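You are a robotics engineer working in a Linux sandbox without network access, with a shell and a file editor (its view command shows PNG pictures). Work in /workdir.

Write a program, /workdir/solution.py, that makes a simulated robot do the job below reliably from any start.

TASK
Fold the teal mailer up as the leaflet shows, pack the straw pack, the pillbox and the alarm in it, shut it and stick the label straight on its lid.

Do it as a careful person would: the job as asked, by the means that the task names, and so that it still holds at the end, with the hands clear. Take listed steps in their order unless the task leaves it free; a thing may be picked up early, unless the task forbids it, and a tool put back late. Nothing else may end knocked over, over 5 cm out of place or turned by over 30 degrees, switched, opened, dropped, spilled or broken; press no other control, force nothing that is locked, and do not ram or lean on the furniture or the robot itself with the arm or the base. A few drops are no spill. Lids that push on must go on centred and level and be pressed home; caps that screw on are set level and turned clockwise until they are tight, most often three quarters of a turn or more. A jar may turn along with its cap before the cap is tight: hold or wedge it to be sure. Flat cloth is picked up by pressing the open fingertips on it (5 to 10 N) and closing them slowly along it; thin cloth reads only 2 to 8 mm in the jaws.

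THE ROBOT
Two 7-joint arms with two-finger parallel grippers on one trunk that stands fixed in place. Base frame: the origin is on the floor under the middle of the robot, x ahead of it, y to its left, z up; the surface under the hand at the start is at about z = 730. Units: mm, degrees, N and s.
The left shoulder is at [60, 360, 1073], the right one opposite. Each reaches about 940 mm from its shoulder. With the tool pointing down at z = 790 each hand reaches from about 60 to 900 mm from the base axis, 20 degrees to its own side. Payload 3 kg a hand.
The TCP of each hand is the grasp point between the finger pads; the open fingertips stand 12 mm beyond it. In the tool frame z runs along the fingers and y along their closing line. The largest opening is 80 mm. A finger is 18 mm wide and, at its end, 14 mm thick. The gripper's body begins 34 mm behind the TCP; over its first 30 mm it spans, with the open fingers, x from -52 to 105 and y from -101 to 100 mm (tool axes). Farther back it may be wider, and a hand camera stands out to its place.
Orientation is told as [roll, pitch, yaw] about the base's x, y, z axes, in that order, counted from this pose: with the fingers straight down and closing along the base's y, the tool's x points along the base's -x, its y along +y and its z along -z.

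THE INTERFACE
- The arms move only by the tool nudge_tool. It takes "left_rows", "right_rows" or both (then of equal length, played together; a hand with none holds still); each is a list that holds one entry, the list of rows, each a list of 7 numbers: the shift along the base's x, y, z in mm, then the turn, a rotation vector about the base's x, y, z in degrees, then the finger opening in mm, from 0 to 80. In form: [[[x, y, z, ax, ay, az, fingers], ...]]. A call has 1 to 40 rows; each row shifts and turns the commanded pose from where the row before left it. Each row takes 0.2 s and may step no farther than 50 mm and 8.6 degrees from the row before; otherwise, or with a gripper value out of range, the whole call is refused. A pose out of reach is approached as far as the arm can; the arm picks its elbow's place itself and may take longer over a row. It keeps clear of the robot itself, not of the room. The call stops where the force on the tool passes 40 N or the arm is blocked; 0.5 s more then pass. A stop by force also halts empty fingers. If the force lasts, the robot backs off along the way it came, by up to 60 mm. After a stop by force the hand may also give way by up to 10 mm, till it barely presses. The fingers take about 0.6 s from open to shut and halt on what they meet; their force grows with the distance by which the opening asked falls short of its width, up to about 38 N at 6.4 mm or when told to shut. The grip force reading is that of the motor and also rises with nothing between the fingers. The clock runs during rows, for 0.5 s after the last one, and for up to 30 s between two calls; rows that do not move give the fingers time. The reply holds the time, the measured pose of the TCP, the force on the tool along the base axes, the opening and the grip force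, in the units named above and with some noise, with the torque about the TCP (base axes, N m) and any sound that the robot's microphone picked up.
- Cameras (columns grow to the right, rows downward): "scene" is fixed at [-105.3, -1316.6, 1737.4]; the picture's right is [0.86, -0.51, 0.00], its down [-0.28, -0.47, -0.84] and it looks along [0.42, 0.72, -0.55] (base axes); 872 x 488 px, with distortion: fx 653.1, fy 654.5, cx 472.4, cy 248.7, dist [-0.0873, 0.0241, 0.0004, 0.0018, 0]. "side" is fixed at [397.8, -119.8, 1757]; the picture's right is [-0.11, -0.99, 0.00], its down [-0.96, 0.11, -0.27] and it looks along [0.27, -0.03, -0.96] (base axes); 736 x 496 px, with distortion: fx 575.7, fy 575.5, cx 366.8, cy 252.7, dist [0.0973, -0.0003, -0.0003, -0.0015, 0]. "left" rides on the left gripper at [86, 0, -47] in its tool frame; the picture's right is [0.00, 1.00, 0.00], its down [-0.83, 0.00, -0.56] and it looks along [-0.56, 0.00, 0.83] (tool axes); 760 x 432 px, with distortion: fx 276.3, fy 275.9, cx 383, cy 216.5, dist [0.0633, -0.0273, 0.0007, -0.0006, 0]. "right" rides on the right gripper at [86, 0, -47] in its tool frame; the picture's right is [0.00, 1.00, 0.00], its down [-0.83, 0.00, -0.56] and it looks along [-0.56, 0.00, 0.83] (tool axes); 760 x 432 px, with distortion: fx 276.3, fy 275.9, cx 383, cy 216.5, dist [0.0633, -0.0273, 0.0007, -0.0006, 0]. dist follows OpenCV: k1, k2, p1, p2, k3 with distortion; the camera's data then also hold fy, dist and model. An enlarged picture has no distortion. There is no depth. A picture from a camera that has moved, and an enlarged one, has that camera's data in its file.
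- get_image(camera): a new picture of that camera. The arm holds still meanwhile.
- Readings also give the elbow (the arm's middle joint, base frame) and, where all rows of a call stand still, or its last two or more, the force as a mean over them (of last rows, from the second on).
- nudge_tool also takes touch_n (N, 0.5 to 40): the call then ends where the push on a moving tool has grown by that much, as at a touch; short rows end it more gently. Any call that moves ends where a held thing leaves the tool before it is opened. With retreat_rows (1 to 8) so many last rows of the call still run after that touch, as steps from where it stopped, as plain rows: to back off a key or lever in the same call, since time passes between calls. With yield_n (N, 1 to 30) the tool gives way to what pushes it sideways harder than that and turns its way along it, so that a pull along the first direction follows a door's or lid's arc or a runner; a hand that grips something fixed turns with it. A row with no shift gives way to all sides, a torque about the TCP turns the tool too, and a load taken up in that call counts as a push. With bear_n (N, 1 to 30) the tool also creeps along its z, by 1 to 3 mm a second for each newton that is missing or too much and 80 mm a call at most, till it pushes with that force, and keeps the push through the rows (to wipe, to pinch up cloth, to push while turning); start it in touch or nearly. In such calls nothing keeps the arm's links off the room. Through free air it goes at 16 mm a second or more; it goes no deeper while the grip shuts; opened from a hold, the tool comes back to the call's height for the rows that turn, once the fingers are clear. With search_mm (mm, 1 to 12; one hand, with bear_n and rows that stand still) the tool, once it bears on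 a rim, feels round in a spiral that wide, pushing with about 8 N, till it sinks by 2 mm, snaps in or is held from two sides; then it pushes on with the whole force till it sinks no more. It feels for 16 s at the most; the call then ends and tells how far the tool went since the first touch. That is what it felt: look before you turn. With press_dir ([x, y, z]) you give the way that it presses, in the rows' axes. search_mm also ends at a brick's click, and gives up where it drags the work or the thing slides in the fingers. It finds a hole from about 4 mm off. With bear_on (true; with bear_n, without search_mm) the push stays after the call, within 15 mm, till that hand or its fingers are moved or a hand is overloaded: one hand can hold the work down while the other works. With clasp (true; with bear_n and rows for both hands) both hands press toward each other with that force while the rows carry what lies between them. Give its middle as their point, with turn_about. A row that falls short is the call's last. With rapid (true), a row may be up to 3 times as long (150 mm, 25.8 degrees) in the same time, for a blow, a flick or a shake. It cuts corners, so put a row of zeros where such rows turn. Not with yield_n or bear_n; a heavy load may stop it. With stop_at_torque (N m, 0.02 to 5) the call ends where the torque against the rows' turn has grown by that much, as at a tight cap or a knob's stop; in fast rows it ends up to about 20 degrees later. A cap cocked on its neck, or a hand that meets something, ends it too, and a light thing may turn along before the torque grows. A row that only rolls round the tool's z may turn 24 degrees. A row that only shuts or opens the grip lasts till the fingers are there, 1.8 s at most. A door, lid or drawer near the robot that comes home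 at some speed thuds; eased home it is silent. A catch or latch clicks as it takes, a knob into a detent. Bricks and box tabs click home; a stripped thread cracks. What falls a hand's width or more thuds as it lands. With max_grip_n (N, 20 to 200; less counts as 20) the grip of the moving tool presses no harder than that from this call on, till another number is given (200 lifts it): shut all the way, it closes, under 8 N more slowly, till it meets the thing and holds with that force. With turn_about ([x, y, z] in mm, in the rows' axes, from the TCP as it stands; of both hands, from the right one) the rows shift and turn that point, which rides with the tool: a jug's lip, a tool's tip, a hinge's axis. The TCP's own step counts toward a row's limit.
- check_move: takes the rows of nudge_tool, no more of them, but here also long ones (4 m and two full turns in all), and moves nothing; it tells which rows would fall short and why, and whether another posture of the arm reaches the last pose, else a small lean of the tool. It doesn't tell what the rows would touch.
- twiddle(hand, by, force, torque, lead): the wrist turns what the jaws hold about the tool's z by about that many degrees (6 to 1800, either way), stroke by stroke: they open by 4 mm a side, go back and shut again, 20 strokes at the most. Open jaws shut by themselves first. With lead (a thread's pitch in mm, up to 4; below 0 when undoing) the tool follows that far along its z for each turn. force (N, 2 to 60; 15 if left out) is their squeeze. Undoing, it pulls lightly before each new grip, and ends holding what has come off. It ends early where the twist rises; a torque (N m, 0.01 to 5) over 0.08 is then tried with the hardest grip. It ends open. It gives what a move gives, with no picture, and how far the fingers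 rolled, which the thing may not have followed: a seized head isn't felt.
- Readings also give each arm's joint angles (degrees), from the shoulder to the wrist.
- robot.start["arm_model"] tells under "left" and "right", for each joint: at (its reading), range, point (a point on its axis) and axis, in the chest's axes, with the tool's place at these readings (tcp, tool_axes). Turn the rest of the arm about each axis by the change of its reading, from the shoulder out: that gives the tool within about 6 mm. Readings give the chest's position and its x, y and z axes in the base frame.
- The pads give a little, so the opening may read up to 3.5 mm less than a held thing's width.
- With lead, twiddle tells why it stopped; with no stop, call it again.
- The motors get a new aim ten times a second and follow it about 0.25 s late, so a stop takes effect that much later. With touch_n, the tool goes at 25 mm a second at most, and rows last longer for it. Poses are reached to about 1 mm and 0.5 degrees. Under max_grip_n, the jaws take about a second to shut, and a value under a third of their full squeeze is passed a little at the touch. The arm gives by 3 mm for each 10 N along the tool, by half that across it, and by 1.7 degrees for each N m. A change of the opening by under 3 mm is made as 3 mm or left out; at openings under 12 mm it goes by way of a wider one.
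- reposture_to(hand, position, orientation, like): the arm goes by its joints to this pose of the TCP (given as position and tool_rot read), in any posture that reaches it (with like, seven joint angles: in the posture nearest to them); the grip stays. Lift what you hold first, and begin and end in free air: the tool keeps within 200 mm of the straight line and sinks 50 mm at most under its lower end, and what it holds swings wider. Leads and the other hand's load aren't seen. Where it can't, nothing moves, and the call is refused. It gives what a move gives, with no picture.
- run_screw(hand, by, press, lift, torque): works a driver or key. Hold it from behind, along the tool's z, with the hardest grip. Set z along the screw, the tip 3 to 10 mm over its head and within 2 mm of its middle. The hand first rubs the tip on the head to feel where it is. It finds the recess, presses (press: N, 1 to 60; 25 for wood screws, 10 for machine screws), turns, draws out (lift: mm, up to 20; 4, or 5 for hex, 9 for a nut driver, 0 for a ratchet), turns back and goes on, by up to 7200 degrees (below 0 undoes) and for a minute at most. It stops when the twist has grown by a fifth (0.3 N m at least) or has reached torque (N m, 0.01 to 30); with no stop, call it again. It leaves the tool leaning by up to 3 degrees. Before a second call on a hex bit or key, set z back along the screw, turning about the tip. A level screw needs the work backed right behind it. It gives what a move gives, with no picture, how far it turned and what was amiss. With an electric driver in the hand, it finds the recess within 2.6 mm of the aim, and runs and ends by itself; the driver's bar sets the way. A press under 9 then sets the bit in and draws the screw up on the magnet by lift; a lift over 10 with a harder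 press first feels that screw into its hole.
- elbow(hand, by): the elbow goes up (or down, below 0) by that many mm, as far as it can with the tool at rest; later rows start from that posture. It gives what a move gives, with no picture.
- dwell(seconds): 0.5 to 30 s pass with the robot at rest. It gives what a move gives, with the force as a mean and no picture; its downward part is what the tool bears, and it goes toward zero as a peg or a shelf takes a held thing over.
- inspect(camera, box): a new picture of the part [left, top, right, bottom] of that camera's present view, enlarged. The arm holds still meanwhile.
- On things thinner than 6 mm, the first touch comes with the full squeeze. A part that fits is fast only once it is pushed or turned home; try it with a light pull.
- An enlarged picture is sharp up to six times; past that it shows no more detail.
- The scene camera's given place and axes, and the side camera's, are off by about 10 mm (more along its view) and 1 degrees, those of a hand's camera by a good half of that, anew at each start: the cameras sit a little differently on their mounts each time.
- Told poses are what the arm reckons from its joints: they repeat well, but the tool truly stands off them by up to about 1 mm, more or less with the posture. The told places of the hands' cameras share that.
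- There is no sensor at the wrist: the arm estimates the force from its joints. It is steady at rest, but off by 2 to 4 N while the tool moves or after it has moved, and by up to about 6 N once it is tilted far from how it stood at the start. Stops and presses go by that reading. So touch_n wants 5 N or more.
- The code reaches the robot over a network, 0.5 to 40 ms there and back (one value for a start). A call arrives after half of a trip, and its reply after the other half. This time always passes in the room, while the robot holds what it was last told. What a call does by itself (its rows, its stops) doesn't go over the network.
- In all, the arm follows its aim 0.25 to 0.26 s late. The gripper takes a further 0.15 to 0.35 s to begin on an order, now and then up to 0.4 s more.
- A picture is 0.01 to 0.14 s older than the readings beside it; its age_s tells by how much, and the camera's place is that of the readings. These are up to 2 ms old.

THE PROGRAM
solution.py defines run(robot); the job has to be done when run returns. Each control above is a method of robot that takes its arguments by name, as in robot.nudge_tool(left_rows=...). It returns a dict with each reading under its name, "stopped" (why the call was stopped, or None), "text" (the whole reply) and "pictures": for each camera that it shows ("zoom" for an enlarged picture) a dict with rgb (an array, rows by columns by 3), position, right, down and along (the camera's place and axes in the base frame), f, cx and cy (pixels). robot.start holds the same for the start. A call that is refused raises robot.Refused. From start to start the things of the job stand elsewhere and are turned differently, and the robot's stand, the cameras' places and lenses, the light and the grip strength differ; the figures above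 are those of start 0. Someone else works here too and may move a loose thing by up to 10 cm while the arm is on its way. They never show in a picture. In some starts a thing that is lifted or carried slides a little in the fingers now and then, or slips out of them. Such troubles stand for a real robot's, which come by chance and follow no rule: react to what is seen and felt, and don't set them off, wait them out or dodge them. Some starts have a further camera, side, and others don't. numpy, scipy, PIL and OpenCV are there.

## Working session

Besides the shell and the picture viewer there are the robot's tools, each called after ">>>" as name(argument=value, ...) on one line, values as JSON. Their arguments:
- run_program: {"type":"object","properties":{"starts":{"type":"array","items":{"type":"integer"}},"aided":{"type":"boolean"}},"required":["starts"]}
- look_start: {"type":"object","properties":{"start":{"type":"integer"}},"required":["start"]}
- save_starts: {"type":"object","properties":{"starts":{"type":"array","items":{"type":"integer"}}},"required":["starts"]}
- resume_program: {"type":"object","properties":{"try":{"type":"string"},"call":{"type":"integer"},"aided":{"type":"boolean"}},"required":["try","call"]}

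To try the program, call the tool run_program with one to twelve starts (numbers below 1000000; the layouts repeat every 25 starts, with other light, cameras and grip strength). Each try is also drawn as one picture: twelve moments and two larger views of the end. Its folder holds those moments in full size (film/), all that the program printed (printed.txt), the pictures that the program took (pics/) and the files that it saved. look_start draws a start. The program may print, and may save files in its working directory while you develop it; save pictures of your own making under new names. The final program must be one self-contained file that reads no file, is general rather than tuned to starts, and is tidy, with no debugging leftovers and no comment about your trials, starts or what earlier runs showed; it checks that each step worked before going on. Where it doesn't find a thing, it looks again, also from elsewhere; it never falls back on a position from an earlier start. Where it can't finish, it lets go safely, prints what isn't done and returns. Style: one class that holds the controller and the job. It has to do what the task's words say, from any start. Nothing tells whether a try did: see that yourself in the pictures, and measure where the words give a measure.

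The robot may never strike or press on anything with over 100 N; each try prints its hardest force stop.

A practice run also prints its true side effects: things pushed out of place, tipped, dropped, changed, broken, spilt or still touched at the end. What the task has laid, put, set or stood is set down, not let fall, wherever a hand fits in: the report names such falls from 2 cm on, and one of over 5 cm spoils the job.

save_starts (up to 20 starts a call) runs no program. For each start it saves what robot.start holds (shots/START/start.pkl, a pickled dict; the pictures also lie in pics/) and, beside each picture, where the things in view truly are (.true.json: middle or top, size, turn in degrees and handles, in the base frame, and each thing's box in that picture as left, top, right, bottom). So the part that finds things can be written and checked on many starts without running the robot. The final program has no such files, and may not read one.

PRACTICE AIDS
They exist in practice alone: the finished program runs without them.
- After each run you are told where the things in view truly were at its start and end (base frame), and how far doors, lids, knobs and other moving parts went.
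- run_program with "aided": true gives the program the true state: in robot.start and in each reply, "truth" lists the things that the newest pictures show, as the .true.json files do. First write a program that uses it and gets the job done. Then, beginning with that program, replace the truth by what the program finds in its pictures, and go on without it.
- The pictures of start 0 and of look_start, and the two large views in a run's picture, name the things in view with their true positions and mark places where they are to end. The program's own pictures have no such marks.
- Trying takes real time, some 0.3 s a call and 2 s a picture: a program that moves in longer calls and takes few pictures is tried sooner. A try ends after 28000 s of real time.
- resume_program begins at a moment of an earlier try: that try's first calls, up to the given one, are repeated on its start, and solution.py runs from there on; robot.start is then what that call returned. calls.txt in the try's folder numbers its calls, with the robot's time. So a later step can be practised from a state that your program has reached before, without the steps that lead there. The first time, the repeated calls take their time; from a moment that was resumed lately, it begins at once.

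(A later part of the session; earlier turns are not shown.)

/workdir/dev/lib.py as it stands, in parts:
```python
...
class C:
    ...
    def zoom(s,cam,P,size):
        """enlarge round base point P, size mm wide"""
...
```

```bash
cd /workdir; ls runs/00[1-5]*/pics/*zoom.png; python - <<'E'
import cv2,glob
for p in sorted(glob.glob('/workdir/runs/00[1-5]*/pics/*zoom.png')): print(p,cv2.imread(p).shape)
E
```

```text
runs/003_start2/pics/003_zoom.png
runs/003_start2/pics/004_zoom.png
runs/003_start2/pics/005_zoom.png
runs/003_start2/pics/006_zoom.png
runs/004_start2/pics/002_zoom.png
runs/004_start2/pics/003_zoom.png
runs/004_start2/pics/004_zoom.png
runs/004_start2/pics/005_zoom.png
runs/004_start2/pics/006_zoom.png
runs/004_start2/pics/007_zoom.png
runs/004_start2/pics/008_zoom.png
runs/004_start2/pics/009_zoom.png
runs/004_start2/pics/010_zoom.png
runs/004_start2/pics/011_zoom.png
runs/004_start2/pics/012_zoom.png
runs/004_start2/pics/015_zoom.png
runs/005_start2/pics/004_zoom.png
runs/005_start2/pics/005_zoom.png
runs/005_start2/pics/008_zoom.png
runs/005_start2/pics/009_zoom.png
runs/005_start2/pics/012_zoom.png
runs/005_start2/pics/013_zoom.png
/workdir/runs/003_start2/pics/003_zoom.png (499, 736, 3)
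/workdir/runs/003_start2/pics/004_zoom.png (499, 736, 3)
/workdir/runs/003_start2/pics/005_zoom.png (499, 736, 3)
/workdir/runs/003_start2/pics/006_zoom.png (499, 736, 3)
/workdir/runs/004_start2/pics/002_zoom.png (499, 736, 3)
/workdir/runs/004_start2/pics/003_zoom.png (499, 736, 3)
/workdir/runs/004_start2/pics/004_zoom.png (499, 736, 3)
/workdir/runs/004_start2/pics/005_zoom.png (499, 736, 3)
/workdir/runs/004_start2/pics/006_zoom.png (499, 736, 3)
/workdir/runs/004_start2/pics/007_zoom.png (499, 736, 3)
/workdir/runs/004_start2/pics/008_zoom.png (499, 736, 3)
/workdir/runs/004_start2/pics/009_zoom.png (499, 736, 3)
/workdir/runs/004_start2/pics/010_zoom.png (499, 736, 3)
/workdir/runs/004_start2/pics/011_zoom.png (499, 736, 3)
/workdir/runs/004_start2/pics/012_zoom.png (499, 736, 3)
/workdir/runs/004_start2/pics/015_zoom.png (487, 872, 3)
/workdir/runs/005_start2/pics/004_zoom.png (434, 760, 3)
/workdir/runs/005_start2/pics/005_zoom.png (434, 760, 3)
/workdir/runs/005_start2/pics/008_zoom.png (434, 760, 3)
/workdir/runs/005_start2/pics/009_zoom.png (434, 760, 3)
/workdir/runs/005_start2/pics/012_zoom.png (434, 760, 3)
/workdir/runs/005_start2/pics/013_zoom.png (434, 760, 3)
```

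```bash
cd /workdir; python - <<'E'
import cv2,numpy as np
ims=[cv2.resize(cv2.imread('/workdir/runs/005_start2/pics/%03d_zoom.png'%n),None,fx=.9,fy=.9) for n in (4,5,8,9)]
cv2.imwrite('/tmp/leaf.png',np.vstack([np.hstack(ims[:2]),np.hstack(ims[2:])]))
E
```

```text
(no output)
```

View /tmp/leaf.png

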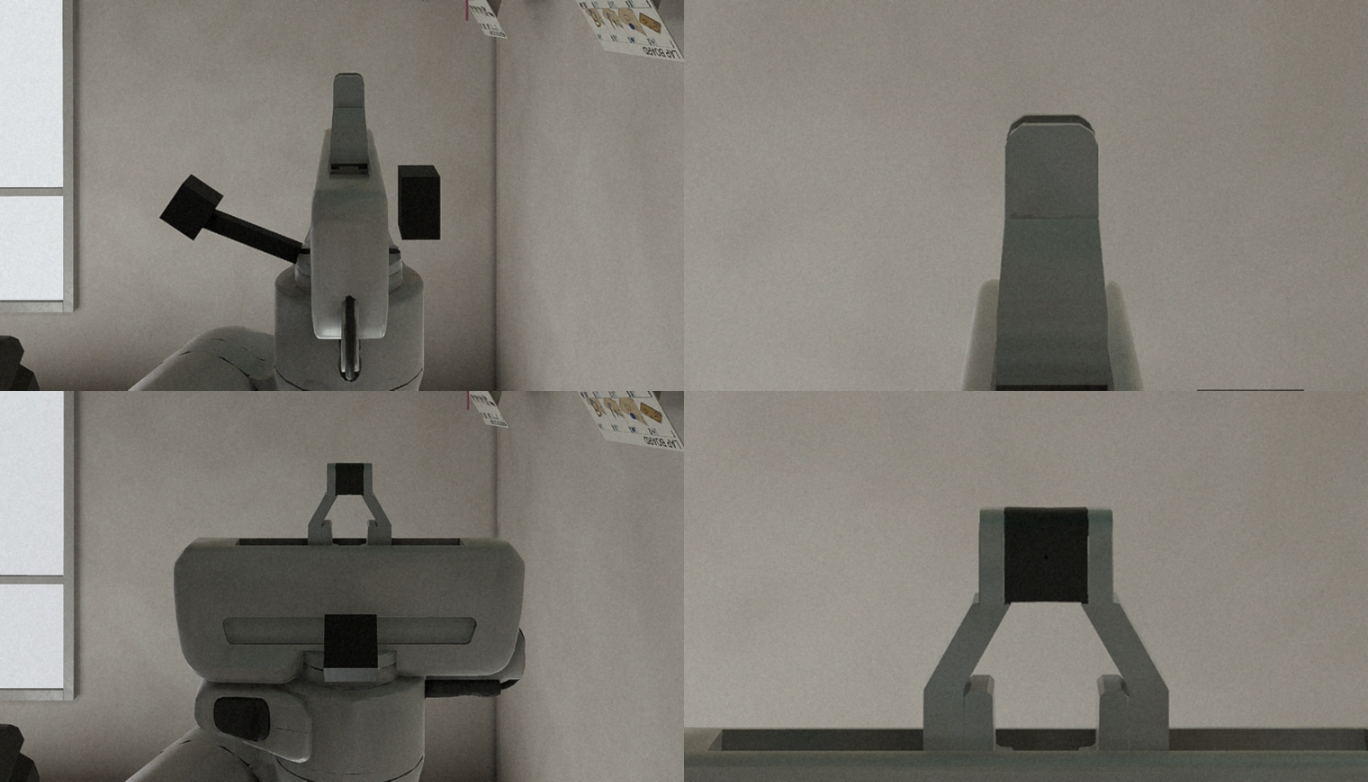

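```bash
cd /workdir; python - <<'E'
import cv2,numpy as np
ims=[cv2.imread('/workdir/runs/003_start2/pics/%03d_zoom.png'%n) for n in (3,4,5,6)]
cv2.imwrite('/tmp/leaf.png',np.vstack([np.hstack(ims[:2]),np.hstack(ims[2:])]))
E
```

```text
(no output)
```

View /tmp/leaf.png

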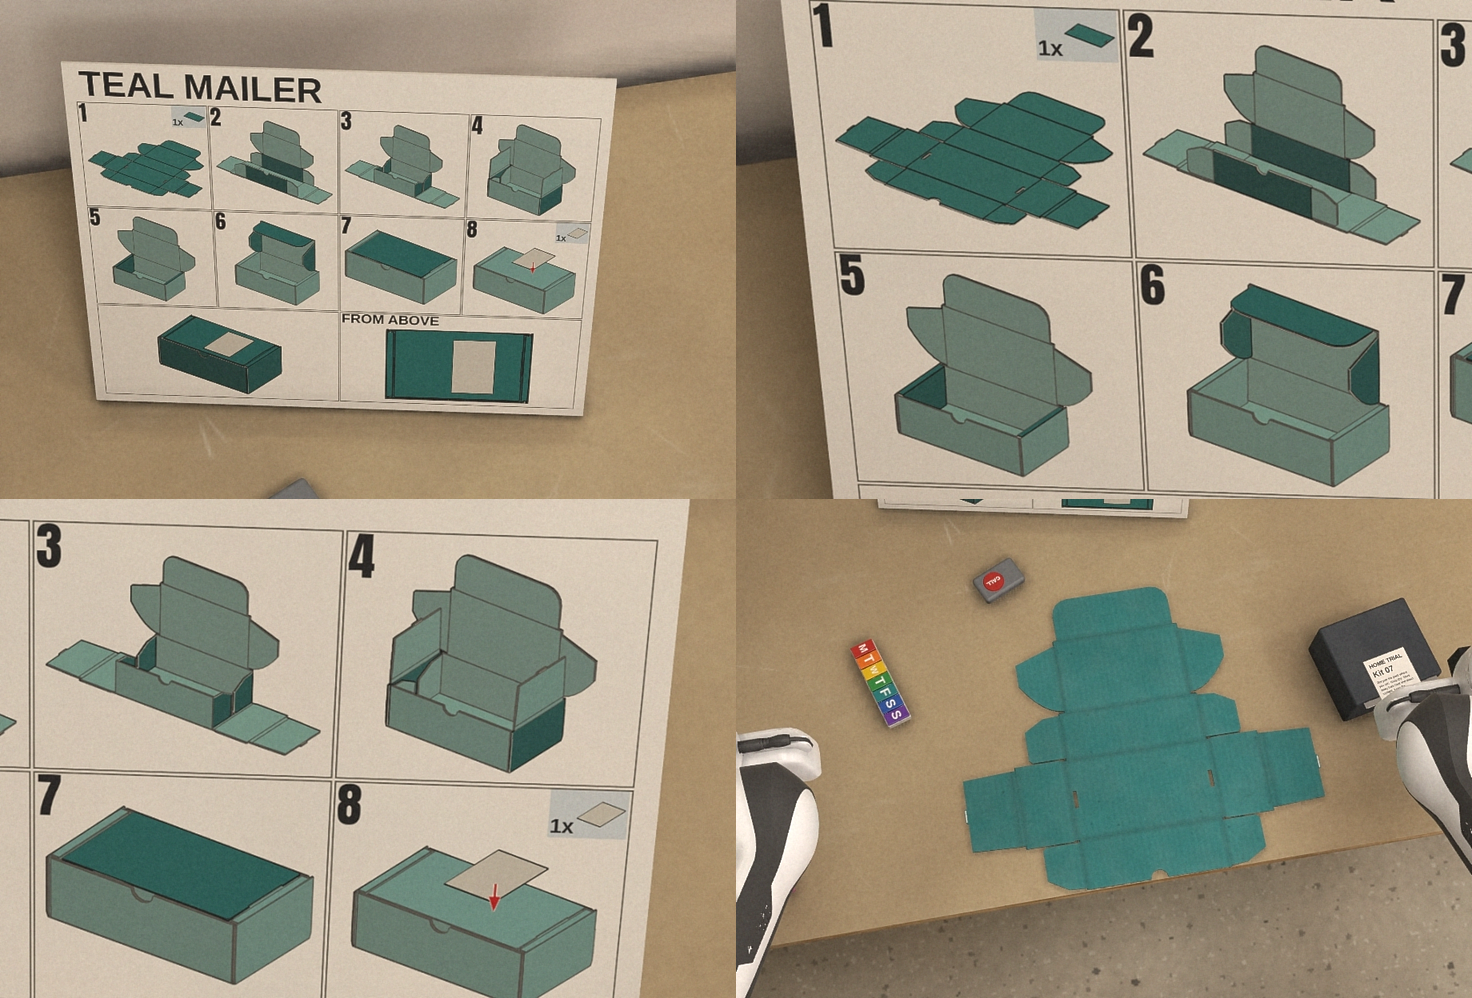

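```bash
cd /workdir; cp main.py solution.py; cp main.py dev/main_095.py
```

```text
(no output)
```

>>> run_program(starts=[1200,1227,1254,1281,1310,1339,1365,1391,1419,1445,1472,1498], aided=false)

```text
start 1200: the program ran to its end; ended at 1287 s after 603 calls; force stops 0; side effects: none; picture: runs/095_start1200/film.png
truly, at the start (base frame, mm): teal mailer middle [615.0, -197.0, 731.0], turned -50.0 degrees; straw pack middle [654.0, 167.0, 738.0], turned -102.0 degrees; teal mailer inside top [618.0, -195.0, 733.0], turned -50.0 degrees; pillbox middle [544.0, 79.0, 738.0], turned -176.0 degrees; alarm middle [730.0, 230.0, 737.0], turned -99.0 degrees; label middle [617.0, -499.0, 805.0], turned -97.0 degrees; teal mailer right front ear middle [624.0, -336.0, 731.0], turned to -0.0 degrees (shut 90.0, open 0.0); label feeder middle [660.0, -505.0, 767.0], turned -97.0 degrees; teal mailer front wall middle [552.0, -250.0, 731.0], turned to 0.0 degrees (shut 90.0, open 0.0); teal mailer right outer wall middle [695.0, -293.0, 731.0], turned to -0.0 degrees (shut 90.0, open 0.0); teal mailer right wall top middle [717.0, -320.0, 731.0], turned to -0.0 degrees (shut 90.0, open 0.0); teal mailer right inner wall middle [739.0, -346.0, 731.0], turned to -0.0 degrees (shut 90.0, open 0.0); teal mailer right back ear middle [750.0, -231.0, 731.0], turned to 0.0 degrees (shut 90.0, open 0.0); teal mailer left lid wing middle [674.0, -11.0, 731.0], turned to 0.0 degrees (shut 90.0, open 0.0); teal mailer left front ear middle [480.0, -163.0, 731.0], turned to -0.0 degrees (shut 90.0, open 0.0); teal mailer back wall middle [679.0, -144.0, 731.0], turned to -0.0 degrees (shut 90.0, open 0.0)
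truly, at the end (base frame, mm): teal mailer middle [500.0, 55.0, 731.0], turned -90.0 degrees; straw pack middle [505.0, 57.0, 741.0], turned 90.0 degrees; teal mailer inside top [504.0, 55.0, 733.0], turned -90.0 degrees; pillbox middle [503.0, 55.0, 757.0], turned -90.0 degrees; alarm middle [503.0, 57.0, 772.0], turned -90.0 degrees; label middle [503.0, 33.0, 794.0], turned -90.0 degrees; teal mailer left wall top middle [499.0, 146.0, 794.0], turned to 91.2 degrees (shut 90.0, open 0.0); teal mailer right wall top middle [500.0, -35.0, 794.0], turned to 93.7 degrees (shut 90.0, open 0.0); teal mailer left lid wing middle [501.0, 136.0, 769.0], turned to 93.6 degrees (shut 90.0, open 0.0); teal mailer left outer wall middle [499.0, 149.0, 763.0], turned to 89.6 degrees (shut 90.0, open 0.0); teal mailer right lid wing middle [502.0, -25.0, 769.0], turned to 93.0 degrees (shut 90.0, open 0.0); teal mailer left inner wall middle [499.0, 142.0, 764.0], turned to 88.2 degrees (shut 90.0, open 0.0); teal mailer right outer wall middle [500.0, -38.0, 763.0], turned to 89.6 degrees (shut 90.0, open 0.0); teal mailer left front ear middle [470.0, 145.0, 762.0], turned to 89.4 degrees (shut 90.0, open 0.0); teal mailer left back ear middle [528.0, 146.0, 761.0], turned to 89.5 degrees (shut 90.0, open 0.0); teal mailer right inner wall middle [500.0, -31.0, 763.0], turned to 85.7 degrees (shut 90.0, open 0.0)
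truly, parts that move: teal mailer right front ear turns from 90 (shut) to 0 (open) degrees: -0 at the start, -20 to 155.3 on the way, 89.5 at the end; teal mailer front wall turns from 90 (shut) to 0 (open) degrees: 0 at the start, -0.2 to 143.7 on the way, 89.3 at the end; teal mailer right outer wall turns from 90 (shut) to 0 (open) degrees: -0 at the start, -0.2 to 90.4 on the way, 89.6 at the end; teal mailer right wall top turns from 90 (shut) to 0 (open) degrees: -0 at the start, -0 to 94.1 on the way, 93.7 at the end; teal mailer right inner wall turns from 90 (shut) to 0 (open) degrees: -0 at the start, -0 to 118.5 on the way, 85.7 at the end; teal mailer right back ear turns from 90 (shut) to 0 (open) degrees: 0 at the start, -6.4 to 149.4 on the way, 89.5 at the end; teal mailer left lid wing turns from 90 (shut) to 0 (open) degrees: 0 at the start, -2.1 to 158.9 on the way, 93.6 at the end; teal mailer left front ear turns from 90 (shut) to 0 (open) degrees: -0 at the start, -20 to 155.4 on the way, 89.4 at the end
The mailer is folded, packed, shut and labelled.

start 1227: the program ran to its end; ended at 1289 s after 605 calls; force stops 0; side effects: none; picture: runs/095_start1227/film.png
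truly, at the start (base frame, mm): teal mailer middle [550.0, -129.0, 731.0], turned -91.0 degrees; straw pack middle [551.0, 356.0, 738.0], turned 20.0 degrees; teal mailer inside top [554.0, -129.0, 733.0], turned -91.0 degrees; pillbox middle [744.0, 181.0, 738.0], turned -162.0 degrees; alarm middle [861.0, 8.0, 737.0], turned 115.0 degrees; label middle [613.0, -456.0, 805.0], turned -78.0 degrees; teal mailer left inner wall middle [552.0, 64.0, 731.0], turned to -0.0 degrees (shut 90.0, open 0.0); teal mailer left wall top middle [552.0, 31.0, 731.0], turned to -0.0 degrees (shut 90.0, open 0.0); teal mailer left back ear middle [633.0, -18.0, 731.0], turned to 0.0 degrees (shut 90.0, open 0.0); teal mailer left outer wall middle [552.0, -4.0, 731.0], turned to -0.0 degrees (shut 90.0, open 0.0); teal mailer right front ear middle [468.0, -241.0, 731.0], turned to -0.0 degrees (shut 90.0, open 0.0); teal mailer right outer wall middle [549.0, -254.0, 731.0], turned to -0.0 degrees (shut 90.0, open 0.0); teal mailer right wall top middle [549.0, -289.0, 731.0], turned to -0.0 degrees (shut 90.0, open 0.0); teal mailer right inner wall middle [549.0, -323.0, 731.0], turned to -0.0 degrees (shut 90.0, open 0.0); teal mailer left lid wing middle [716.0, -26.0, 731.0], turned to 0.0 degrees (shut 90.0, open 0.0); teal mailer front wall middle [468.0, -129.0, 731.0], turned to 0.0 degrees (shut 90.0, open 0.0)
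truly, at the end (base frame, mm): teal mailer middle [498.0, 55.0, 731.0], turned -91.0 degrees; teal mailer inside top [502.0, 55.0, 733.0], turned -91.0 degrees; pillbox middle [498.0, 56.0, 757.0], turned -91.0 degrees; alarm middle [500.0, 58.0, 772.0], turned -92.0 degrees; label middle [500.0, 31.0, 794.0], turned -89.0 degrees; teal mailer right wall top middle [497.0, -35.0, 794.0], turned to 92.4 degrees (shut 90.0, open 0.0); teal mailer left wall top middle [499.0, 145.0, 795.0], turned to 90.3 degrees (shut 90.0, open 0.0); teal mailer right lid wing middle [498.0, -26.0, 769.0], turned to 93.1 degrees (shut 90.0, open 0.0); teal mailer right outer wall middle [497.0, -38.0, 763.0], turned to 89.6 degrees (shut 90.0, open 0.0); teal mailer left lid wing middle [501.0, 136.0, 769.0], turned to 91.9 degrees (shut 90.0, open 0.0); teal mailer left outer wall middle [499.0, 149.0, 763.0], turned to 89.6 degrees (shut 90.0, open 0.0); teal mailer right inner wall middle [497.0, -31.0, 764.0], turned to 87.0 degrees (shut 90.0, open 0.0); teal mailer left inner wall middle [499.0, 141.0, 764.0], turned to 89.0 degrees (shut 90.0, open 0.0); teal mailer right front ear middle [467.0, -35.0, 762.0], turned to 89.4 degrees (shut 90.0, open 0.0); teal mailer right back ear middle [525.0, -35.0, 761.0], turned to 89.5 degrees (shut 90.0, open 0.0); teal mailer left front ear middle [470.0, 146.0, 762.0], turned to 89.4 degrees (shut 90.0, open 0.0)
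truly, parts that move: teal mailer left inner wall turns from 90 (shut) to 0 (open) degrees: -0 at the start, -0 to 104.6 on the way, 89 at the end; teal mailer left wall top turns from 90 (shut) to 0 (open) degrees: -0 at the start, -0 to 94.7 on the way, 90.3 at the end; teal mailer left back ear turns from 90 (shut) to 0 (open) degrees: 0 at the start, -24 to 148.6 on the way, 89.5 at the end; teal mailer left outer wall turns from 90 (shut) to 0 (open) degrees: -0 at the start, -0.1 to 90.4 on the way, 89.6 at the end; teal mailer right front ear turns from 90 (shut) to 0 (open) degrees: -0 at the start, -22 to 155.3 on the way, 89.4 at the end; teal mailer right outer wall turns from 90 (shut) to 0 (open) degrees: -0 at the start, -0.1 to 90.4 on the way, 89.6 at the end; teal mailer right wall top turns from 90 (shut) to 0 (open) degrees: -0 at the start, -0 to 93.1 on the way, 92.4 at the end; teal mailer right inner wall turns from 90 (shut) to 0 (open) degrees: -0 at the start, -0 to 118.7 on the way, 87 at the end
Interrupted: the item slipped out of the fingers
The mailer is folded, packed, shut and labelled.

start 1254: the program ran to its end; ended at 1210 s after 570 calls; force stops 1, the hardest at 40 N; side effects: none; picture: runs/095_start1254/film.png
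truly, at the start (base frame, mm): teal mailer middle [434.0, -172.0, 731.0], turned -78.0 degrees; straw pack middle [606.0, 267.0, 738.0], turned 71.0 degrees; teal mailer inside top [438.0, -171.0, 733.0], turned -78.0 degrees; pillbox middle [662.0, 127.0, 738.0], turned 164.0 degrees; alarm middle [513.0, 139.0, 737.0], turned 169.0 degrees; label middle [605.0, -410.0, 805.0], turned -98.0 degrees; teal mailer right back ear middle [537.0, -265.0, 731.0], turned to 0.0 degrees (shut 90.0, open 0.0); teal mailer right outer wall middle [460.0, -294.0, 731.0], turned to -0.0 degrees (shut 90.0, open 0.0); teal mailer right wall top middle [467.0, -328.0, 731.0], turned to -0.0 degrees (shut 90.0, open 0.0); teal mailer right inner wall middle [474.0, -361.0, 731.0], turned to -0.0 degrees (shut 90.0, open 0.0); teal mailer back wall middle [515.0, -154.0, 731.0], turned to -0.0 degrees (shut 90.0, open 0.0); teal mailer right lid wing middle [616.0, -240.0, 731.0], turned to 0.0 degrees (shut 90.0, open 0.0); teal mailer right front ear middle [377.0, -299.0, 731.0], turned to -0.0 degrees (shut 90.0, open 0.0); label feeder middle [648.0, -416.0, 767.0], turned -98.0 degrees; teal mailer lid middle [595.0, -138.0, 731.0], turned to -0.0 degrees (shut 90.0, open 0.0); teal mailer front wall middle [353.0, -189.0, 731.0], turned to 0.0 degrees (shut 90.0, open 0.0)
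truly, at the end (base frame, mm): teal mailer middle [476.0, -5.0, 731.0], turned -89.0 degrees; straw pack middle [480.0, -4.0, 741.0], turned 90.0 degrees; teal mailer inside top [480.0, -5.0, 733.0], turned -89.0 degrees; pillbox middle [479.0, -5.0, 757.0], turned 91.0 degrees; alarm middle [478.0, -3.0, 772.0], turned 90.0 degrees; label middle [477.0, -27.0, 794.0], turned -89.0 degrees; teal mailer left wall top middle [474.0, 85.0, 794.0], turned to 90.9 degrees (shut 90.0, open 0.0); teal mailer right wall top middle [477.0, -95.0, 794.0], turned to 93.7 degrees (shut 90.0, open 0.0); teal mailer left lid wing middle [476.0, 75.0, 769.0], turned to 94.3 degrees (shut 90.0, open 0.0); teal mailer right lid wing middle [479.0, -86.0, 769.0], turned to 92.2 degrees (shut 90.0, open 0.0); teal mailer left outer wall middle [474.0, 88.0, 763.0], turned to 89.6 degrees (shut 90.0, open 0.0); teal mailer right outer wall middle [477.0, -99.0, 763.0], turned to 89.6 degrees (shut 90.0, open 0.0); teal mailer left inner wall middle [474.0, 81.0, 764.0], turned to 88.4 degrees (shut 90.0, open 0.0); teal mailer right inner wall middle [477.0, -92.0, 763.0], turned to 85.6 degrees (shut 90.0, open 0.0); teal mailer right front ear middle [448.0, -96.0, 762.0], turned to 89.4 degrees (shut 90.0, open 0.0); teal mailer left front ear middle [445.0, 84.0, 762.0], turned to 89.4 degrees (shut 90.0, open 0.0)
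truly, parts that move: teal mailer right back ear turns from 90 (shut) to 0 (open) degrees: 0 at the start, -9.8 to 149.6 on the way, 89.5 at the end; teal mailer right outer wall turns from 90 (shut) to 0 (open) degrees: -0 at the start, -0.1 to 90.4 on the way, 89.6 at the end; teal mailer right wall top turns from 90 (shut) to 0 (open) degrees: -0 at the start, -0 to 93.9 on the way, 93.7 at the end; teal mailer right inner wall turns from 90 (shut) to 0 (open) degrees: -0 at the start, -0 to 118.6 on the way, 85.6 at the end; teal mailer back wall turns from 90 (shut) to 0 (open) degrees: -0 at the start, -0 to 146.1 on the way, 91.1 at the end; teal mailer right lid wing turns from 90 (shut) to 0 (open) degrees: 0 at the start, -1.4 to 158.5 on the way, 92.2 at the end; teal mailer right front ear turns from 90 (shut) to 0 (open) degrees: -0 at the start, -22.9 to 151.7 on the way, 89.4 at the end; teal mailer lid turns from 90 (shut) to 0 (open) degrees: -0 at the start, -101.1 to 91.5 on the way, 91.5 at the end
The mailer is folded, packed, shut and labelled.

start 1281: the program ran to its end; ended at 1267 s after 587 calls; force stops 0; side effects: none; picture: runs/095_start1281/film.png
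truly, at the start (base frame, mm): teal mailer middle [420.0, -37.0, 731.0], turned -94.0 degrees; straw pack middle [598.0, 343.0, 738.0], turned -98.0 degrees; teal mailer inside top [424.0, -38.0, 733.0], turned -94.0 degrees; pillbox middle [693.0, 340.0, 738.0], turned 52.0 degrees; alarm middle [385.0, 362.0, 737.0], turned -114.0 degrees; label middle [622.0, -354.0, 805.0], turned -68.0 degrees; teal mailer right back ear middle [494.0, -155.0, 731.0], turned to 0.0 degrees (shut 90.0, open 0.0); teal mailer right lid wing middle [577.0, -153.0, 731.0], turned to 0.0 degrees (shut 90.0, open 0.0); teal mailer left inner wall middle [432.0, 156.0, 731.0], turned to -0.0 degrees (shut 90.0, open 0.0); teal mailer right outer wall middle [412.0, -162.0, 731.0], turned to -0.0 degrees (shut 90.0, open 0.0); teal mailer right wall top middle [410.0, -197.0, 731.0], turned to -0.0 degrees (shut 90.0, open 0.0); teal mailer left wall top middle [430.0, 122.0, 731.0], turned to -0.0 degrees (shut 90.0, open 0.0); teal mailer right inner wall middle [408.0, -231.0, 731.0], turned to -0.0 degrees (shut 90.0, open 0.0); teal mailer back wall middle [503.0, -43.0, 731.0], turned to -0.0 degrees (shut 90.0, open 0.0); teal mailer lid middle [584.0, -48.0, 731.0], turned to -0.0 degrees (shut 90.0, open 0.0); label feeder middle [662.0, -338.0, 767.0], turned -68.0 degrees
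truly, at the end (base frame, mm): teal mailer middle [456.0, -3.0, 731.0], turned -90.0 degrees; straw pack middle [461.0, -2.0, 741.0], turned -90.0 degrees; teal mailer inside top [460.0, -3.0, 733.0], turned -90.0 degrees; pillbox middle [460.0, -4.0, 757.0], turned 88.0 degrees; alarm middle [457.0, 0.0, 772.0], turned -92.0 degrees; label middle [458.0, -24.0, 794.0], turned -91.0 degrees; teal mailer right wall top middle [456.0, -93.0, 794.0], turned to 93.4 degrees (shut 90.0, open 0.0); teal mailer left wall top middle [457.0, 87.0, 795.0], turned to 90.3 degrees (shut 90.0, open 0.0); teal mailer right lid wing middle [457.0, -85.0, 769.0], turned to 90.7 degrees (shut 90.0, open 0.0); teal mailer left lid wing middle [458.0, 79.0, 769.0], turned to 91.4 degrees (shut 90.0, open 0.0); teal mailer right outer wall middle [456.0, -96.0, 763.0], turned to 89.6 degrees (shut 90.0, open 0.0); teal mailer left outer wall middle [457.0, 91.0, 763.0], turned to 89.6 degrees (shut 90.0, open 0.0); teal mailer right inner wall middle [456.0, -89.0, 763.0], turned to 85.9 degrees (shut 90.0, open 0.0); teal mailer left inner wall middle [457.0, 84.0, 764.0], turned to 89.1 degrees (shut 90.0, open 0.0); teal mailer right front ear middle [426.0, -93.0, 762.0], turned to 89.4 degrees (shut 90.0, open 0.0); teal mailer left front ear middle [427.0, 87.0, 762.0], turned to 89.4 degrees (shut 90.0, open 0.0)
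truly, parts that move: teal mailer right back ear turns from 90 (shut) to 0 (open) degrees: 0 at the start, -11.2 to 149.7 on the way, 89.5 at the end; teal mailer right lid wing turns from 90 (shut) to 0 (open) degrees: 0 at the start, -1.4 to 157.4 on the way, 90.7 at the end; teal mailer left inner wall turns from 90 (shut) to 0 (open) degrees: -0 at the start, -0 to 109.5 on the way, 89.1 at the end; teal mailer right outer wall turns from 90 (shut) to 0 (open) degrees: -0 at the start, -0.1 to 90.4 on the way, 89.6 at the end; teal mailer right wall top turns from 90 (shut) to 0 (open) degrees: -0 at the start, -0 to 93.8 on the way, 93.4 at the end; teal mailer left wall top turns from 90 (shut) to 0 (open) degrees: -0 at the start, -0 to 97.8 on the way, 90.3 at the end; teal mailer right inner wall turns from 90 (shut) to 0 (open) degrees: -0 at the start, -0 to 118.6 on the way, 85.9 at the end; teal mailer back wall turns from 90 (shut) to 0 (open) degrees: -0 at the start, -0 to 146.9 on the way, 91.1 at the end
The mailer is folded, packed, shut and labelled.

start 1310: the program ran to its end; ended at 1487 s after 736 calls; force stops 0; side effects: none; picture: runs/095_start1310/film.png
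truly, at the start (base frame, mm): teal mailer middle [584.0, 60.0, 731.0], turned 38.0 degrees; straw pack middle [685.0, 277.0, 738.0], turned 12.0 degrees; teal mailer inside top [581.0, 63.0, 733.0], turned 38.0 degrees; pillbox middle [901.0, 338.0, 738.0], turned 41.0 degrees; alarm middle [520.0, 407.0, 737.0], turned 91.0 degrees; label middle [815.0, -351.0, 805.0], turned -69.0 degrees; teal mailer tuck flap middle [433.0, 249.0, 731.0], turned to -0.0 degrees (shut 90.0, open 0.0); teal mailer left front ear middle [546.0, -74.0, 731.0], turned to -0.0 degrees (shut 90.0, open 0.0); teal mailer right lid wing middle [564.0, 254.0, 731.0], turned to 0.0 degrees (shut 90.0, open 0.0); teal mailer lid middle [481.0, 189.0, 731.0], turned to -0.0 degrees (shut 90.0, open 0.0); teal mailer front wall middle [635.0, -5.0, 731.0], turned to 0.0 degrees (shut 90.0, open 0.0); teal mailer left outer wall middle [486.0, -18.0, 731.0], turned to -0.0 degrees (shut 90.0, open 0.0); teal mailer left wall top middle [458.0, -40.0, 731.0], turned to -0.0 degrees (shut 90.0, open 0.0); teal mailer left inner wall middle [432.0, -61.0, 731.0], turned to -0.0 degrees (shut 90.0, open 0.0); teal mailer right back ear middle [621.0, 194.0, 731.0], turned to 0.0 degrees (shut 90.0, open 0.0); teal mailer back wall middle [532.0, 125.0, 731.0], turned to -0.0 degrees (shut 90.0, open 0.0)
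truly, at the end (base frame, mm): teal mailer middle [501.0, 55.0, 731.0], turned -90.0 degrees; straw pack middle [506.0, 57.0, 741.0], turned 90.0 degrees; teal mailer inside top [505.0, 55.0, 733.0], turned -90.0 degrees; pillbox middle [506.0, 57.0, 757.0], turned 90.0 degrees; alarm middle [504.0, 74.0, 772.0], turned 90.0 degrees; label middle [502.0, 36.0, 794.0], turned -90.0 degrees; teal mailer left wall top middle [501.0, 145.0, 794.0], turned to 90.8 degrees (shut 90.0, open 0.0); teal mailer right wall top middle [502.0, -35.0, 794.0], turned to 93.2 degrees (shut 90.0, open 0.0); teal mailer left lid wing middle [502.0, 137.0, 769.0], turned to 91.3 degrees (shut 90.0, open 0.0); teal mailer right lid wing middle [503.0, -25.0, 769.0], turned to 94.0 degrees (shut 90.0, open 0.0); teal mailer left outer wall middle [501.0, 149.0, 763.0], turned to 89.6 degrees (shut 90.0, open 0.0); teal mailer right outer wall middle [502.0, -38.0, 763.0], turned to 89.6 degrees (shut 90.0, open 0.0); teal mailer left inner wall middle [501.0, 142.0, 764.0], turned to 88.5 degrees (shut 90.0, open 0.0); teal mailer right inner wall middle [502.0, -31.0, 763.0], turned to 86.1 degrees (shut 90.0, open 0.0); teal mailer left front ear middle [471.0, 145.0, 762.0], turned to 89.4 degrees (shut 90.0, open 0.0); teal mailer right front ear middle [473.0, -35.0, 762.0], turned to 89.4 degrees (shut 90.0, open 0.0)
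truly, parts that move: teal mailer tuck flap turns from 90 (shut) to 0 (open) degrees: -0 at the start, -0.4 to 117.4 on the way, 88.2 at the end; teal mailer left front ear turns from 90 (shut) to 0 (open) degrees: -0 at the start, -20.4 to 154.3 on the way, 89.4 at the end; teal mailer right lid wing turns from 90 (shut) to 0 (open) degrees: 0 at the start, -1.4 to 158.4 on the way, 94 at the end; teal mailer lid turns from 90 (shut) to 0 (open) degrees: -0 at the start, -99.9 to 91.5 on the way, 91.4 at the end; teal mailer front wall turns from 90 (shut) to 0 (open) degrees: 0 at the start, 0 to 143.8 on the way, 89.4 at the end; teal mailer left outer wall turns from 90 (shut) to 0 (open) degrees: -0 at the start, -0.3 to 90.4 on the way, 89.6 at the end; teal mailer left wall top turns from 90 (shut) to 0 (open) degrees: -0 at the start, -0 to 97.8 on the way, 90.8 at the end; teal mailer left inner wall turns from 90 (shut) to 0 (open) degrees: -0 at the start, -0 to 109.4 on the way, 88.5 at the end
Interrupted: the item slipped out of the fingers
Interrupted: the item slipped out of the fingers
Interrupted: the item slipped out of the fingers
Interrupted: the alarm is not in sight
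The mailer is folded, packed, shut and labelled.

start 1339: the program ran to its end; ended at 1215 s after 558 calls; force stops 1, the hardest at 40 N; side effects: none; picture: runs/095_start1339/film.png
truly, at the start (base frame, mm): teal mailer middle [599.0, -141.0, 731.0], turned -115.0 degrees; straw pack middle [626.0, 282.0, 738.0], turned -100.0 degrees; teal mailer inside top [602.0, -143.0, 733.0], turned -115.0 degrees; pillbox middle [787.0, 292.0, 738.0], turned -89.0 degrees; alarm middle [536.0, 232.0, 737.0], turned -85.0 degrees; label middle [841.0, -440.0, 805.0], turned -112.0 degrees; teal mailer right outer wall middle [545.0, -254.0, 731.0], turned to -0.0 degrees (shut 90.0, open 0.0); teal mailer back wall middle [674.0, -177.0, 731.0], turned to -0.0 degrees (shut 90.0, open 0.0); teal mailer right back ear middle [624.0, -278.0, 731.0], turned to 0.0 degrees (shut 90.0, open 0.0); teal mailer right wall top middle [530.0, -285.0, 731.0], turned to -0.0 degrees (shut 90.0, open 0.0); teal mailer front wall middle [524.0, -106.0, 731.0], turned to 0.0 degrees (shut 90.0, open 0.0); teal mailer right front ear middle [477.0, -208.0, 731.0], turned to -0.0 degrees (shut 90.0, open 0.0); teal mailer right inner wall middle [516.0, -316.0, 731.0], turned to -0.0 degrees (shut 90.0, open 0.0); teal mailer left inner wall middle [682.0, 34.0, 731.0], turned to -0.0 degrees (shut 90.0, open 0.0); teal mailer right lid wing middle [702.0, -306.0, 731.0], turned to 0.0 degrees (shut 90.0, open 0.0); teal mailer lid middle [747.0, -211.0, 731.0], turned to -0.0 degrees (shut 90.0, open 0.0)
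truly, at the end (base frame, mm): teal mailer middle [493.0, 58.0, 731.0], turned -90.0 degrees; teal mailer inside top [497.0, 58.0, 733.0], turned -90.0 degrees; alarm middle [497.0, 60.0, 772.0], turned -91.0 degrees; label middle [494.0, 36.0, 794.0], turned -92.0 degrees; teal mailer left wall top middle [494.0, 148.0, 795.0], turned to 90.2 degrees (shut 90.0, open 0.0); teal mailer right wall top middle [493.0, -33.0, 794.0], turned to 93.3 degrees (shut 90.0, open 0.0); teal mailer right lid wing middle [494.0, -23.0, 769.0], turned to 92.5 degrees (shut 90.0, open 0.0); teal mailer left lid wing middle [495.0, 138.0, 769.0], turned to 94.4 degrees (shut 90.0, open 0.0); teal mailer left outer wall middle [494.0, 151.0, 763.0], turned to 89.6 degrees (shut 90.0, open 0.0); teal mailer right outer wall middle [493.0, -36.0, 763.0], turned to 89.6 degrees (shut 90.0, open 0.0); teal mailer left inner wall middle [494.0, 144.0, 764.0], turned to 89.2 degrees (shut 90.0, open 0.0); teal mailer right inner wall middle [493.0, -29.0, 763.0], turned to 86.0 degrees (shut 90.0, open 0.0); teal mailer left front ear middle [465.0, 148.0, 762.0], turned to 89.4 degrees (shut 90.0, open 0.0); teal mailer right front ear middle [464.0, -32.0, 762.0], turned to 89.4 degrees (shut 90.0, open 0.0); teal mailer right back ear middle [521.0, -33.0, 761.0], turned to 89.5 degrees (shut 90.0, open 0.0); teal mailer left back ear middle [522.0, 147.0, 761.0], turned to 89.5 degrees (shut 90.0, open 0.0)
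truly, parts that move: teal mailer right outer wall turns from 90 (shut) to 0 (open) degrees: -0 at the start, -0.1 to 90.5 on the way, 89.6 at the end; teal mailer back wall turns from 90 (shut) to 0 (open) degrees: -0 at the start, -0.1 to 145.5 on the way, 91.1 at the end; teal mailer right back ear turns from 90 (shut) to 0 (open) degrees: 0 at the start, -8.8 to 149.3 on the way, 89.5 at the end; teal mailer right wall top turns from 90 (shut) to 0 (open) degrees: -0 at the start, -0 to 93.9 on the way, 93.3 at the end; teal mailer front wall turns from 90 (shut) to 0 (open) degrees: 0 at the start, 0 to 141.9 on the way, 89.3 at the end; teal mailer right front ear turns from 90 (shut) to 0 (open) degrees: -0 at the start, -14.5 to 156.2 on the way, 89.4 at the end; teal mailer right inner wall turns from 90 (shut) to 0 (open) degrees: -0 at the start, -0 to 118.1 on the way, 86 at the end; teal mailer left inner wall turns from 90 (shut) to 0 (open) degrees: -0 at the start, -0 to 109.7 on the way, 89.2 at the end
The mailer is folded, packed, shut and labelled.

start 1365: the program ran to its end; ended at 1223 s after 568 calls; force stops 0; side effects: none; picture: runs/095_start1365/film.png
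truly, at the start (base frame, mm): teal mailer middle [604.0, -161.0, 731.0], turned -55.0 degrees; straw pack middle [567.0, 152.0, 738.0], turned -108.0 degrees; teal mailer inside top [607.0, -159.0, 733.0], turned -55.0 degrees; pillbox middle [705.0, 313.0, 738.0], turned 95.0 degrees; alarm middle [606.0, 299.0, 737.0], turned 109.0 degrees; label middle [676.0, -501.0, 805.0], turned -65.0 degrees; teal mailer front wall middle [536.0, -208.0, 731.0], turned to 0.0 degrees (shut 90.0, open 0.0); teal mailer left front ear middle [473.0, -116.0, 731.0], turned to -0.0 degrees (shut 90.0, open 0.0); teal mailer left outer wall middle [532.0, -59.0, 731.0], turned to -0.0 degrees (shut 90.0, open 0.0); teal mailer left wall top middle [512.0, -30.0, 731.0], turned to -0.0 degrees (shut 90.0, open 0.0); teal mailer right front ear middle [602.0, -300.0, 731.0], turned to -0.0 degrees (shut 90.0, open 0.0); teal mailer left inner wall middle [493.0, -2.0, 731.0], turned to -0.0 degrees (shut 90.0, open 0.0); teal mailer left back ear middle [606.0, -22.0, 731.0], turned to 0.0 degrees (shut 90.0, open 0.0); teal mailer back wall middle [672.0, -113.0, 731.0], turned to -0.0 degrees (shut 90.0, open 0.0); teal mailer right outer wall middle [676.0, -263.0, 731.0], turned to -0.0 degrees (shut 90.0, open 0.0); teal mailer right wall top middle [696.0, -292.0, 731.0], turned to -0.0 degrees (shut 90.0, open 0.0)
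truly, at the end (base frame, mm): teal mailer middle [481.0, -5.0, 731.0], turned -90.0 degrees; straw pack middle [487.0, -4.0, 741.0], turned -90.0 degrees; teal mailer inside top [485.0, -5.0, 733.0], turned -90.0 degrees; pillbox middle [485.0, -3.0, 757.0], turned 89.0 degrees; alarm middle [483.0, -1.0, 772.0], turned 89.0 degrees; label middle [483.0, -25.0, 794.0], turned -90.0 degrees; teal mailer right wall top middle [482.0, -95.0, 794.0], turned to 93.2 degrees (shut 90.0, open 0.0); teal mailer left wall top middle [481.0, 85.0, 794.0], turned to 90.5 degrees (shut 90.0, open 0.0); teal mailer right lid wing middle [483.0, -86.0, 769.0], turned to 93.2 degrees (shut 90.0, open 0.0); teal mailer right outer wall middle [482.0, -98.0, 763.0], turned to 89.6 degrees (shut 90.0, open 0.0); teal mailer left lid wing middle [483.0, 76.0, 769.0], turned to 93.8 degrees (shut 90.0, open 0.0); teal mailer left outer wall middle [481.0, 89.0, 763.0], turned to 89.6 degrees (shut 90.0, open 0.0); teal mailer right inner wall middle [482.0, -91.0, 763.0], turned to 86.1 degrees (shut 90.0, open 0.0); teal mailer left inner wall middle [481.0, 82.0, 764.0], turned to 88.9 degrees (shut 90.0, open 0.0); teal mailer right back ear middle [510.0, -95.0, 761.0], turned to 89.5 degrees (shut 90.0, open 0.0); teal mailer left front ear middle [452.0, 85.0, 762.0], turned to 89.4 degrees (shut 90.0, open 0.0)
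truly, parts that move: teal mailer front wall turns from 90 (shut) to 0 (open) degrees: 0 at the start, 0 to 143.9 on the way, 89.3 at the end; teal mailer left front ear turns from 90 (shut) to 0 (open) degrees: -0 at the start, -20.8 to 153.1 on the way, 89.4 at the end; teal mailer left outer wall turns from 90 (shut) to 0 (open) degrees: -0 at the start, -0.1 to 90.4 on the way, 89.6 at the end; teal mailer left wall top turns from 90 (shut) to 0 (open) degrees: -0 at the start, -0 to 97.7 on the way, 90.5 at the end; teal mailer right front ear turns from 90 (shut) to 0 (open) degrees: -0 at the start, -20.8 to 156 on the way, 89.4 at the end; teal mailer left inner wall turns from 90 (shut) to 0 (open) degrees: -0 at the start, -0 to 105.5 on the way, 88.9 at the end; teal mailer left back ear turns from 90 (shut) to 0 (open) degrees: 0 at the start, -20.6 to 149.2 on the way, 89.5 at the end; teal mailer back wall turns from 90 (shut) to 0 (open) degrees: -0 at the start, -0 to 145.2 on the way, 91.1 at the end
The mailer is folded, packed, shut and labelled.

start 1391: the program ran to its end; ended at 1312 s after 607 calls; force stops 0; side effects: none; picture: runs/095_start1391/film.png
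truly, at the start (base frame, mm): teal mailer middle [387.0, 33.0, 731.0], turned -81.0 degrees; straw pack middle [494.0, 496.0, 738.0], turned -2.0 degrees; teal mailer inside top [391.0, 34.0, 733.0], turned -81.0 degrees; pillbox middle [432.0, 360.0, 738.0], turned 139.0 degrees; alarm middle [468.0, 258.0, 737.0], turned 141.0 degrees; label middle [467.0, -302.0, 805.0], turned -119.0 degrees; teal mailer right back ear middle [485.0, -65.0, 731.0], turned to 0.0 degrees (shut 90.0, open 0.0); teal mailer right lid wing middle [566.0, -45.0, 731.0], turned to 0.0 degrees (shut 90.0, open 0.0); teal mailer right outer wall middle [406.0, -90.0, 731.0], turned to -0.0 degrees (shut 90.0, open 0.0); teal mailer back wall middle [469.0, 46.0, 731.0], turned to -0.0 degrees (shut 90.0, open 0.0); teal mailer right wall top middle [412.0, -125.0, 731.0], turned to -0.0 degrees (shut 90.0, open 0.0); teal mailer lid middle [549.0, 59.0, 731.0], turned to -0.0 degrees (shut 90.0, open 0.0); teal mailer right inner wall middle [417.0, -158.0, 731.0], turned to -0.0 degrees (shut 90.0, open 0.0); teal mailer right front ear middle [324.0, -91.0, 731.0], turned to -0.0 degrees (shut 90.0, open 0.0); teal mailer tuck flap middle [626.0, 71.0, 731.0], turned to -0.0 degrees (shut 90.0, open 0.0); teal mailer front wall middle [305.0, 20.0, 731.0], turned to 0.0 degrees (shut 90.0, open 0.0)
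truly, at the end (base frame, mm): teal mailer middle [497.0, 57.0, 731.0], turned -90.0 degrees; straw pack middle [502.0, 58.0, 741.0], turned -90.0 degrees; teal mailer inside top [501.0, 57.0, 733.0], turned -90.0 degrees; pillbox middle [502.0, 58.0, 757.0], turned 90.0 degrees; alarm middle [500.0, 62.0, 772.0], turned 92.0 degrees; label middle [499.0, 37.0, 794.0], turned -93.0 degrees; teal mailer right wall top middle [498.0, -33.0, 794.0], turned to 93.5 degrees (shut 90.0, open 0.0); teal mailer left wall top middle [497.0, 147.0, 794.0], turned to 90.9 degrees (shut 90.0, open 0.0); teal mailer right lid wing middle [500.0, -23.0, 769.0], turned to 94.7 degrees (shut 90.0, open 0.0); teal mailer left lid wing middle [498.0, 138.0, 769.0], turned to 91.9 degrees (shut 90.0, open 0.0); teal mailer right outer wall middle [498.0, -37.0, 763.0], turned to 89.6 degrees (shut 90.0, open 0.0); teal mailer left outer wall middle [497.0, 150.0, 763.0], turned to 89.6 degrees (shut 90.0, open 0.0); teal mailer right inner wall middle [498.0, -30.0, 763.0], turned to 85.8 degrees (shut 90.0, open 0.0); teal mailer left inner wall middle [497.0, 143.0, 764.0], turned to 88.4 degrees (shut 90.0, open 0.0); teal mailer right front ear middle [469.0, -33.0, 762.0], turned to 89.4 degrees (shut 90.0, open 0.0); teal mailer left front ear middle [468.0, 147.0, 762.0], turned to 89.4 degrees (shut 90.0, open 0.0)
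truly, parts that move: teal mailer right back ear turns from 90 (shut) to 0 (open) degrees: 0 at the start, -10.1 to 149 on the way, 89.5 at the end; teal mailer right lid wing turns from 90 (shut) to 0 (open) degrees: 0 at the start, 0 to 158.9 on the way, 94.7 at the end; teal mailer right outer wall turns from 90 (shut) to 0 (open) degrees: -0 at the start, -0.1 to 90.5 on the way, 89.6 at the end; teal mailer back wall turns from 90 (shut) to 0 (open) degrees: -0 at the start, -0 to 146.2 on the way, 91.1 at the end; teal mailer right wall top turns from 90 (shut) to 0 (open) degrees: -0 at the start, -0 to 93.7 on the way, 93.5 at the end; teal mailer lid turns from 90 (shut) to 0 (open) degrees: -0 at the start, -100.8 to 91.5 on the way, 91.5 at the end; teal mailer right inner wall turns from 90 (shut) to 0 (open) degrees: -0 at the start, -0 to 112.4 on the way, 85.8 at the end; teal mailer right front ear turns from 90 (shut) to 0 (open) degrees: -0 at the start, -20.9 to 157.1 on the way, 89.4 at the end
Interrupted: the item slipped out of the fingers
The mailer is folded, packed, shut and labelled.

start 1419: the program ran to its end; ended at 1298 s after 604 calls; force stops 0; side effects: none; picture: runs/095_start1419/film.png
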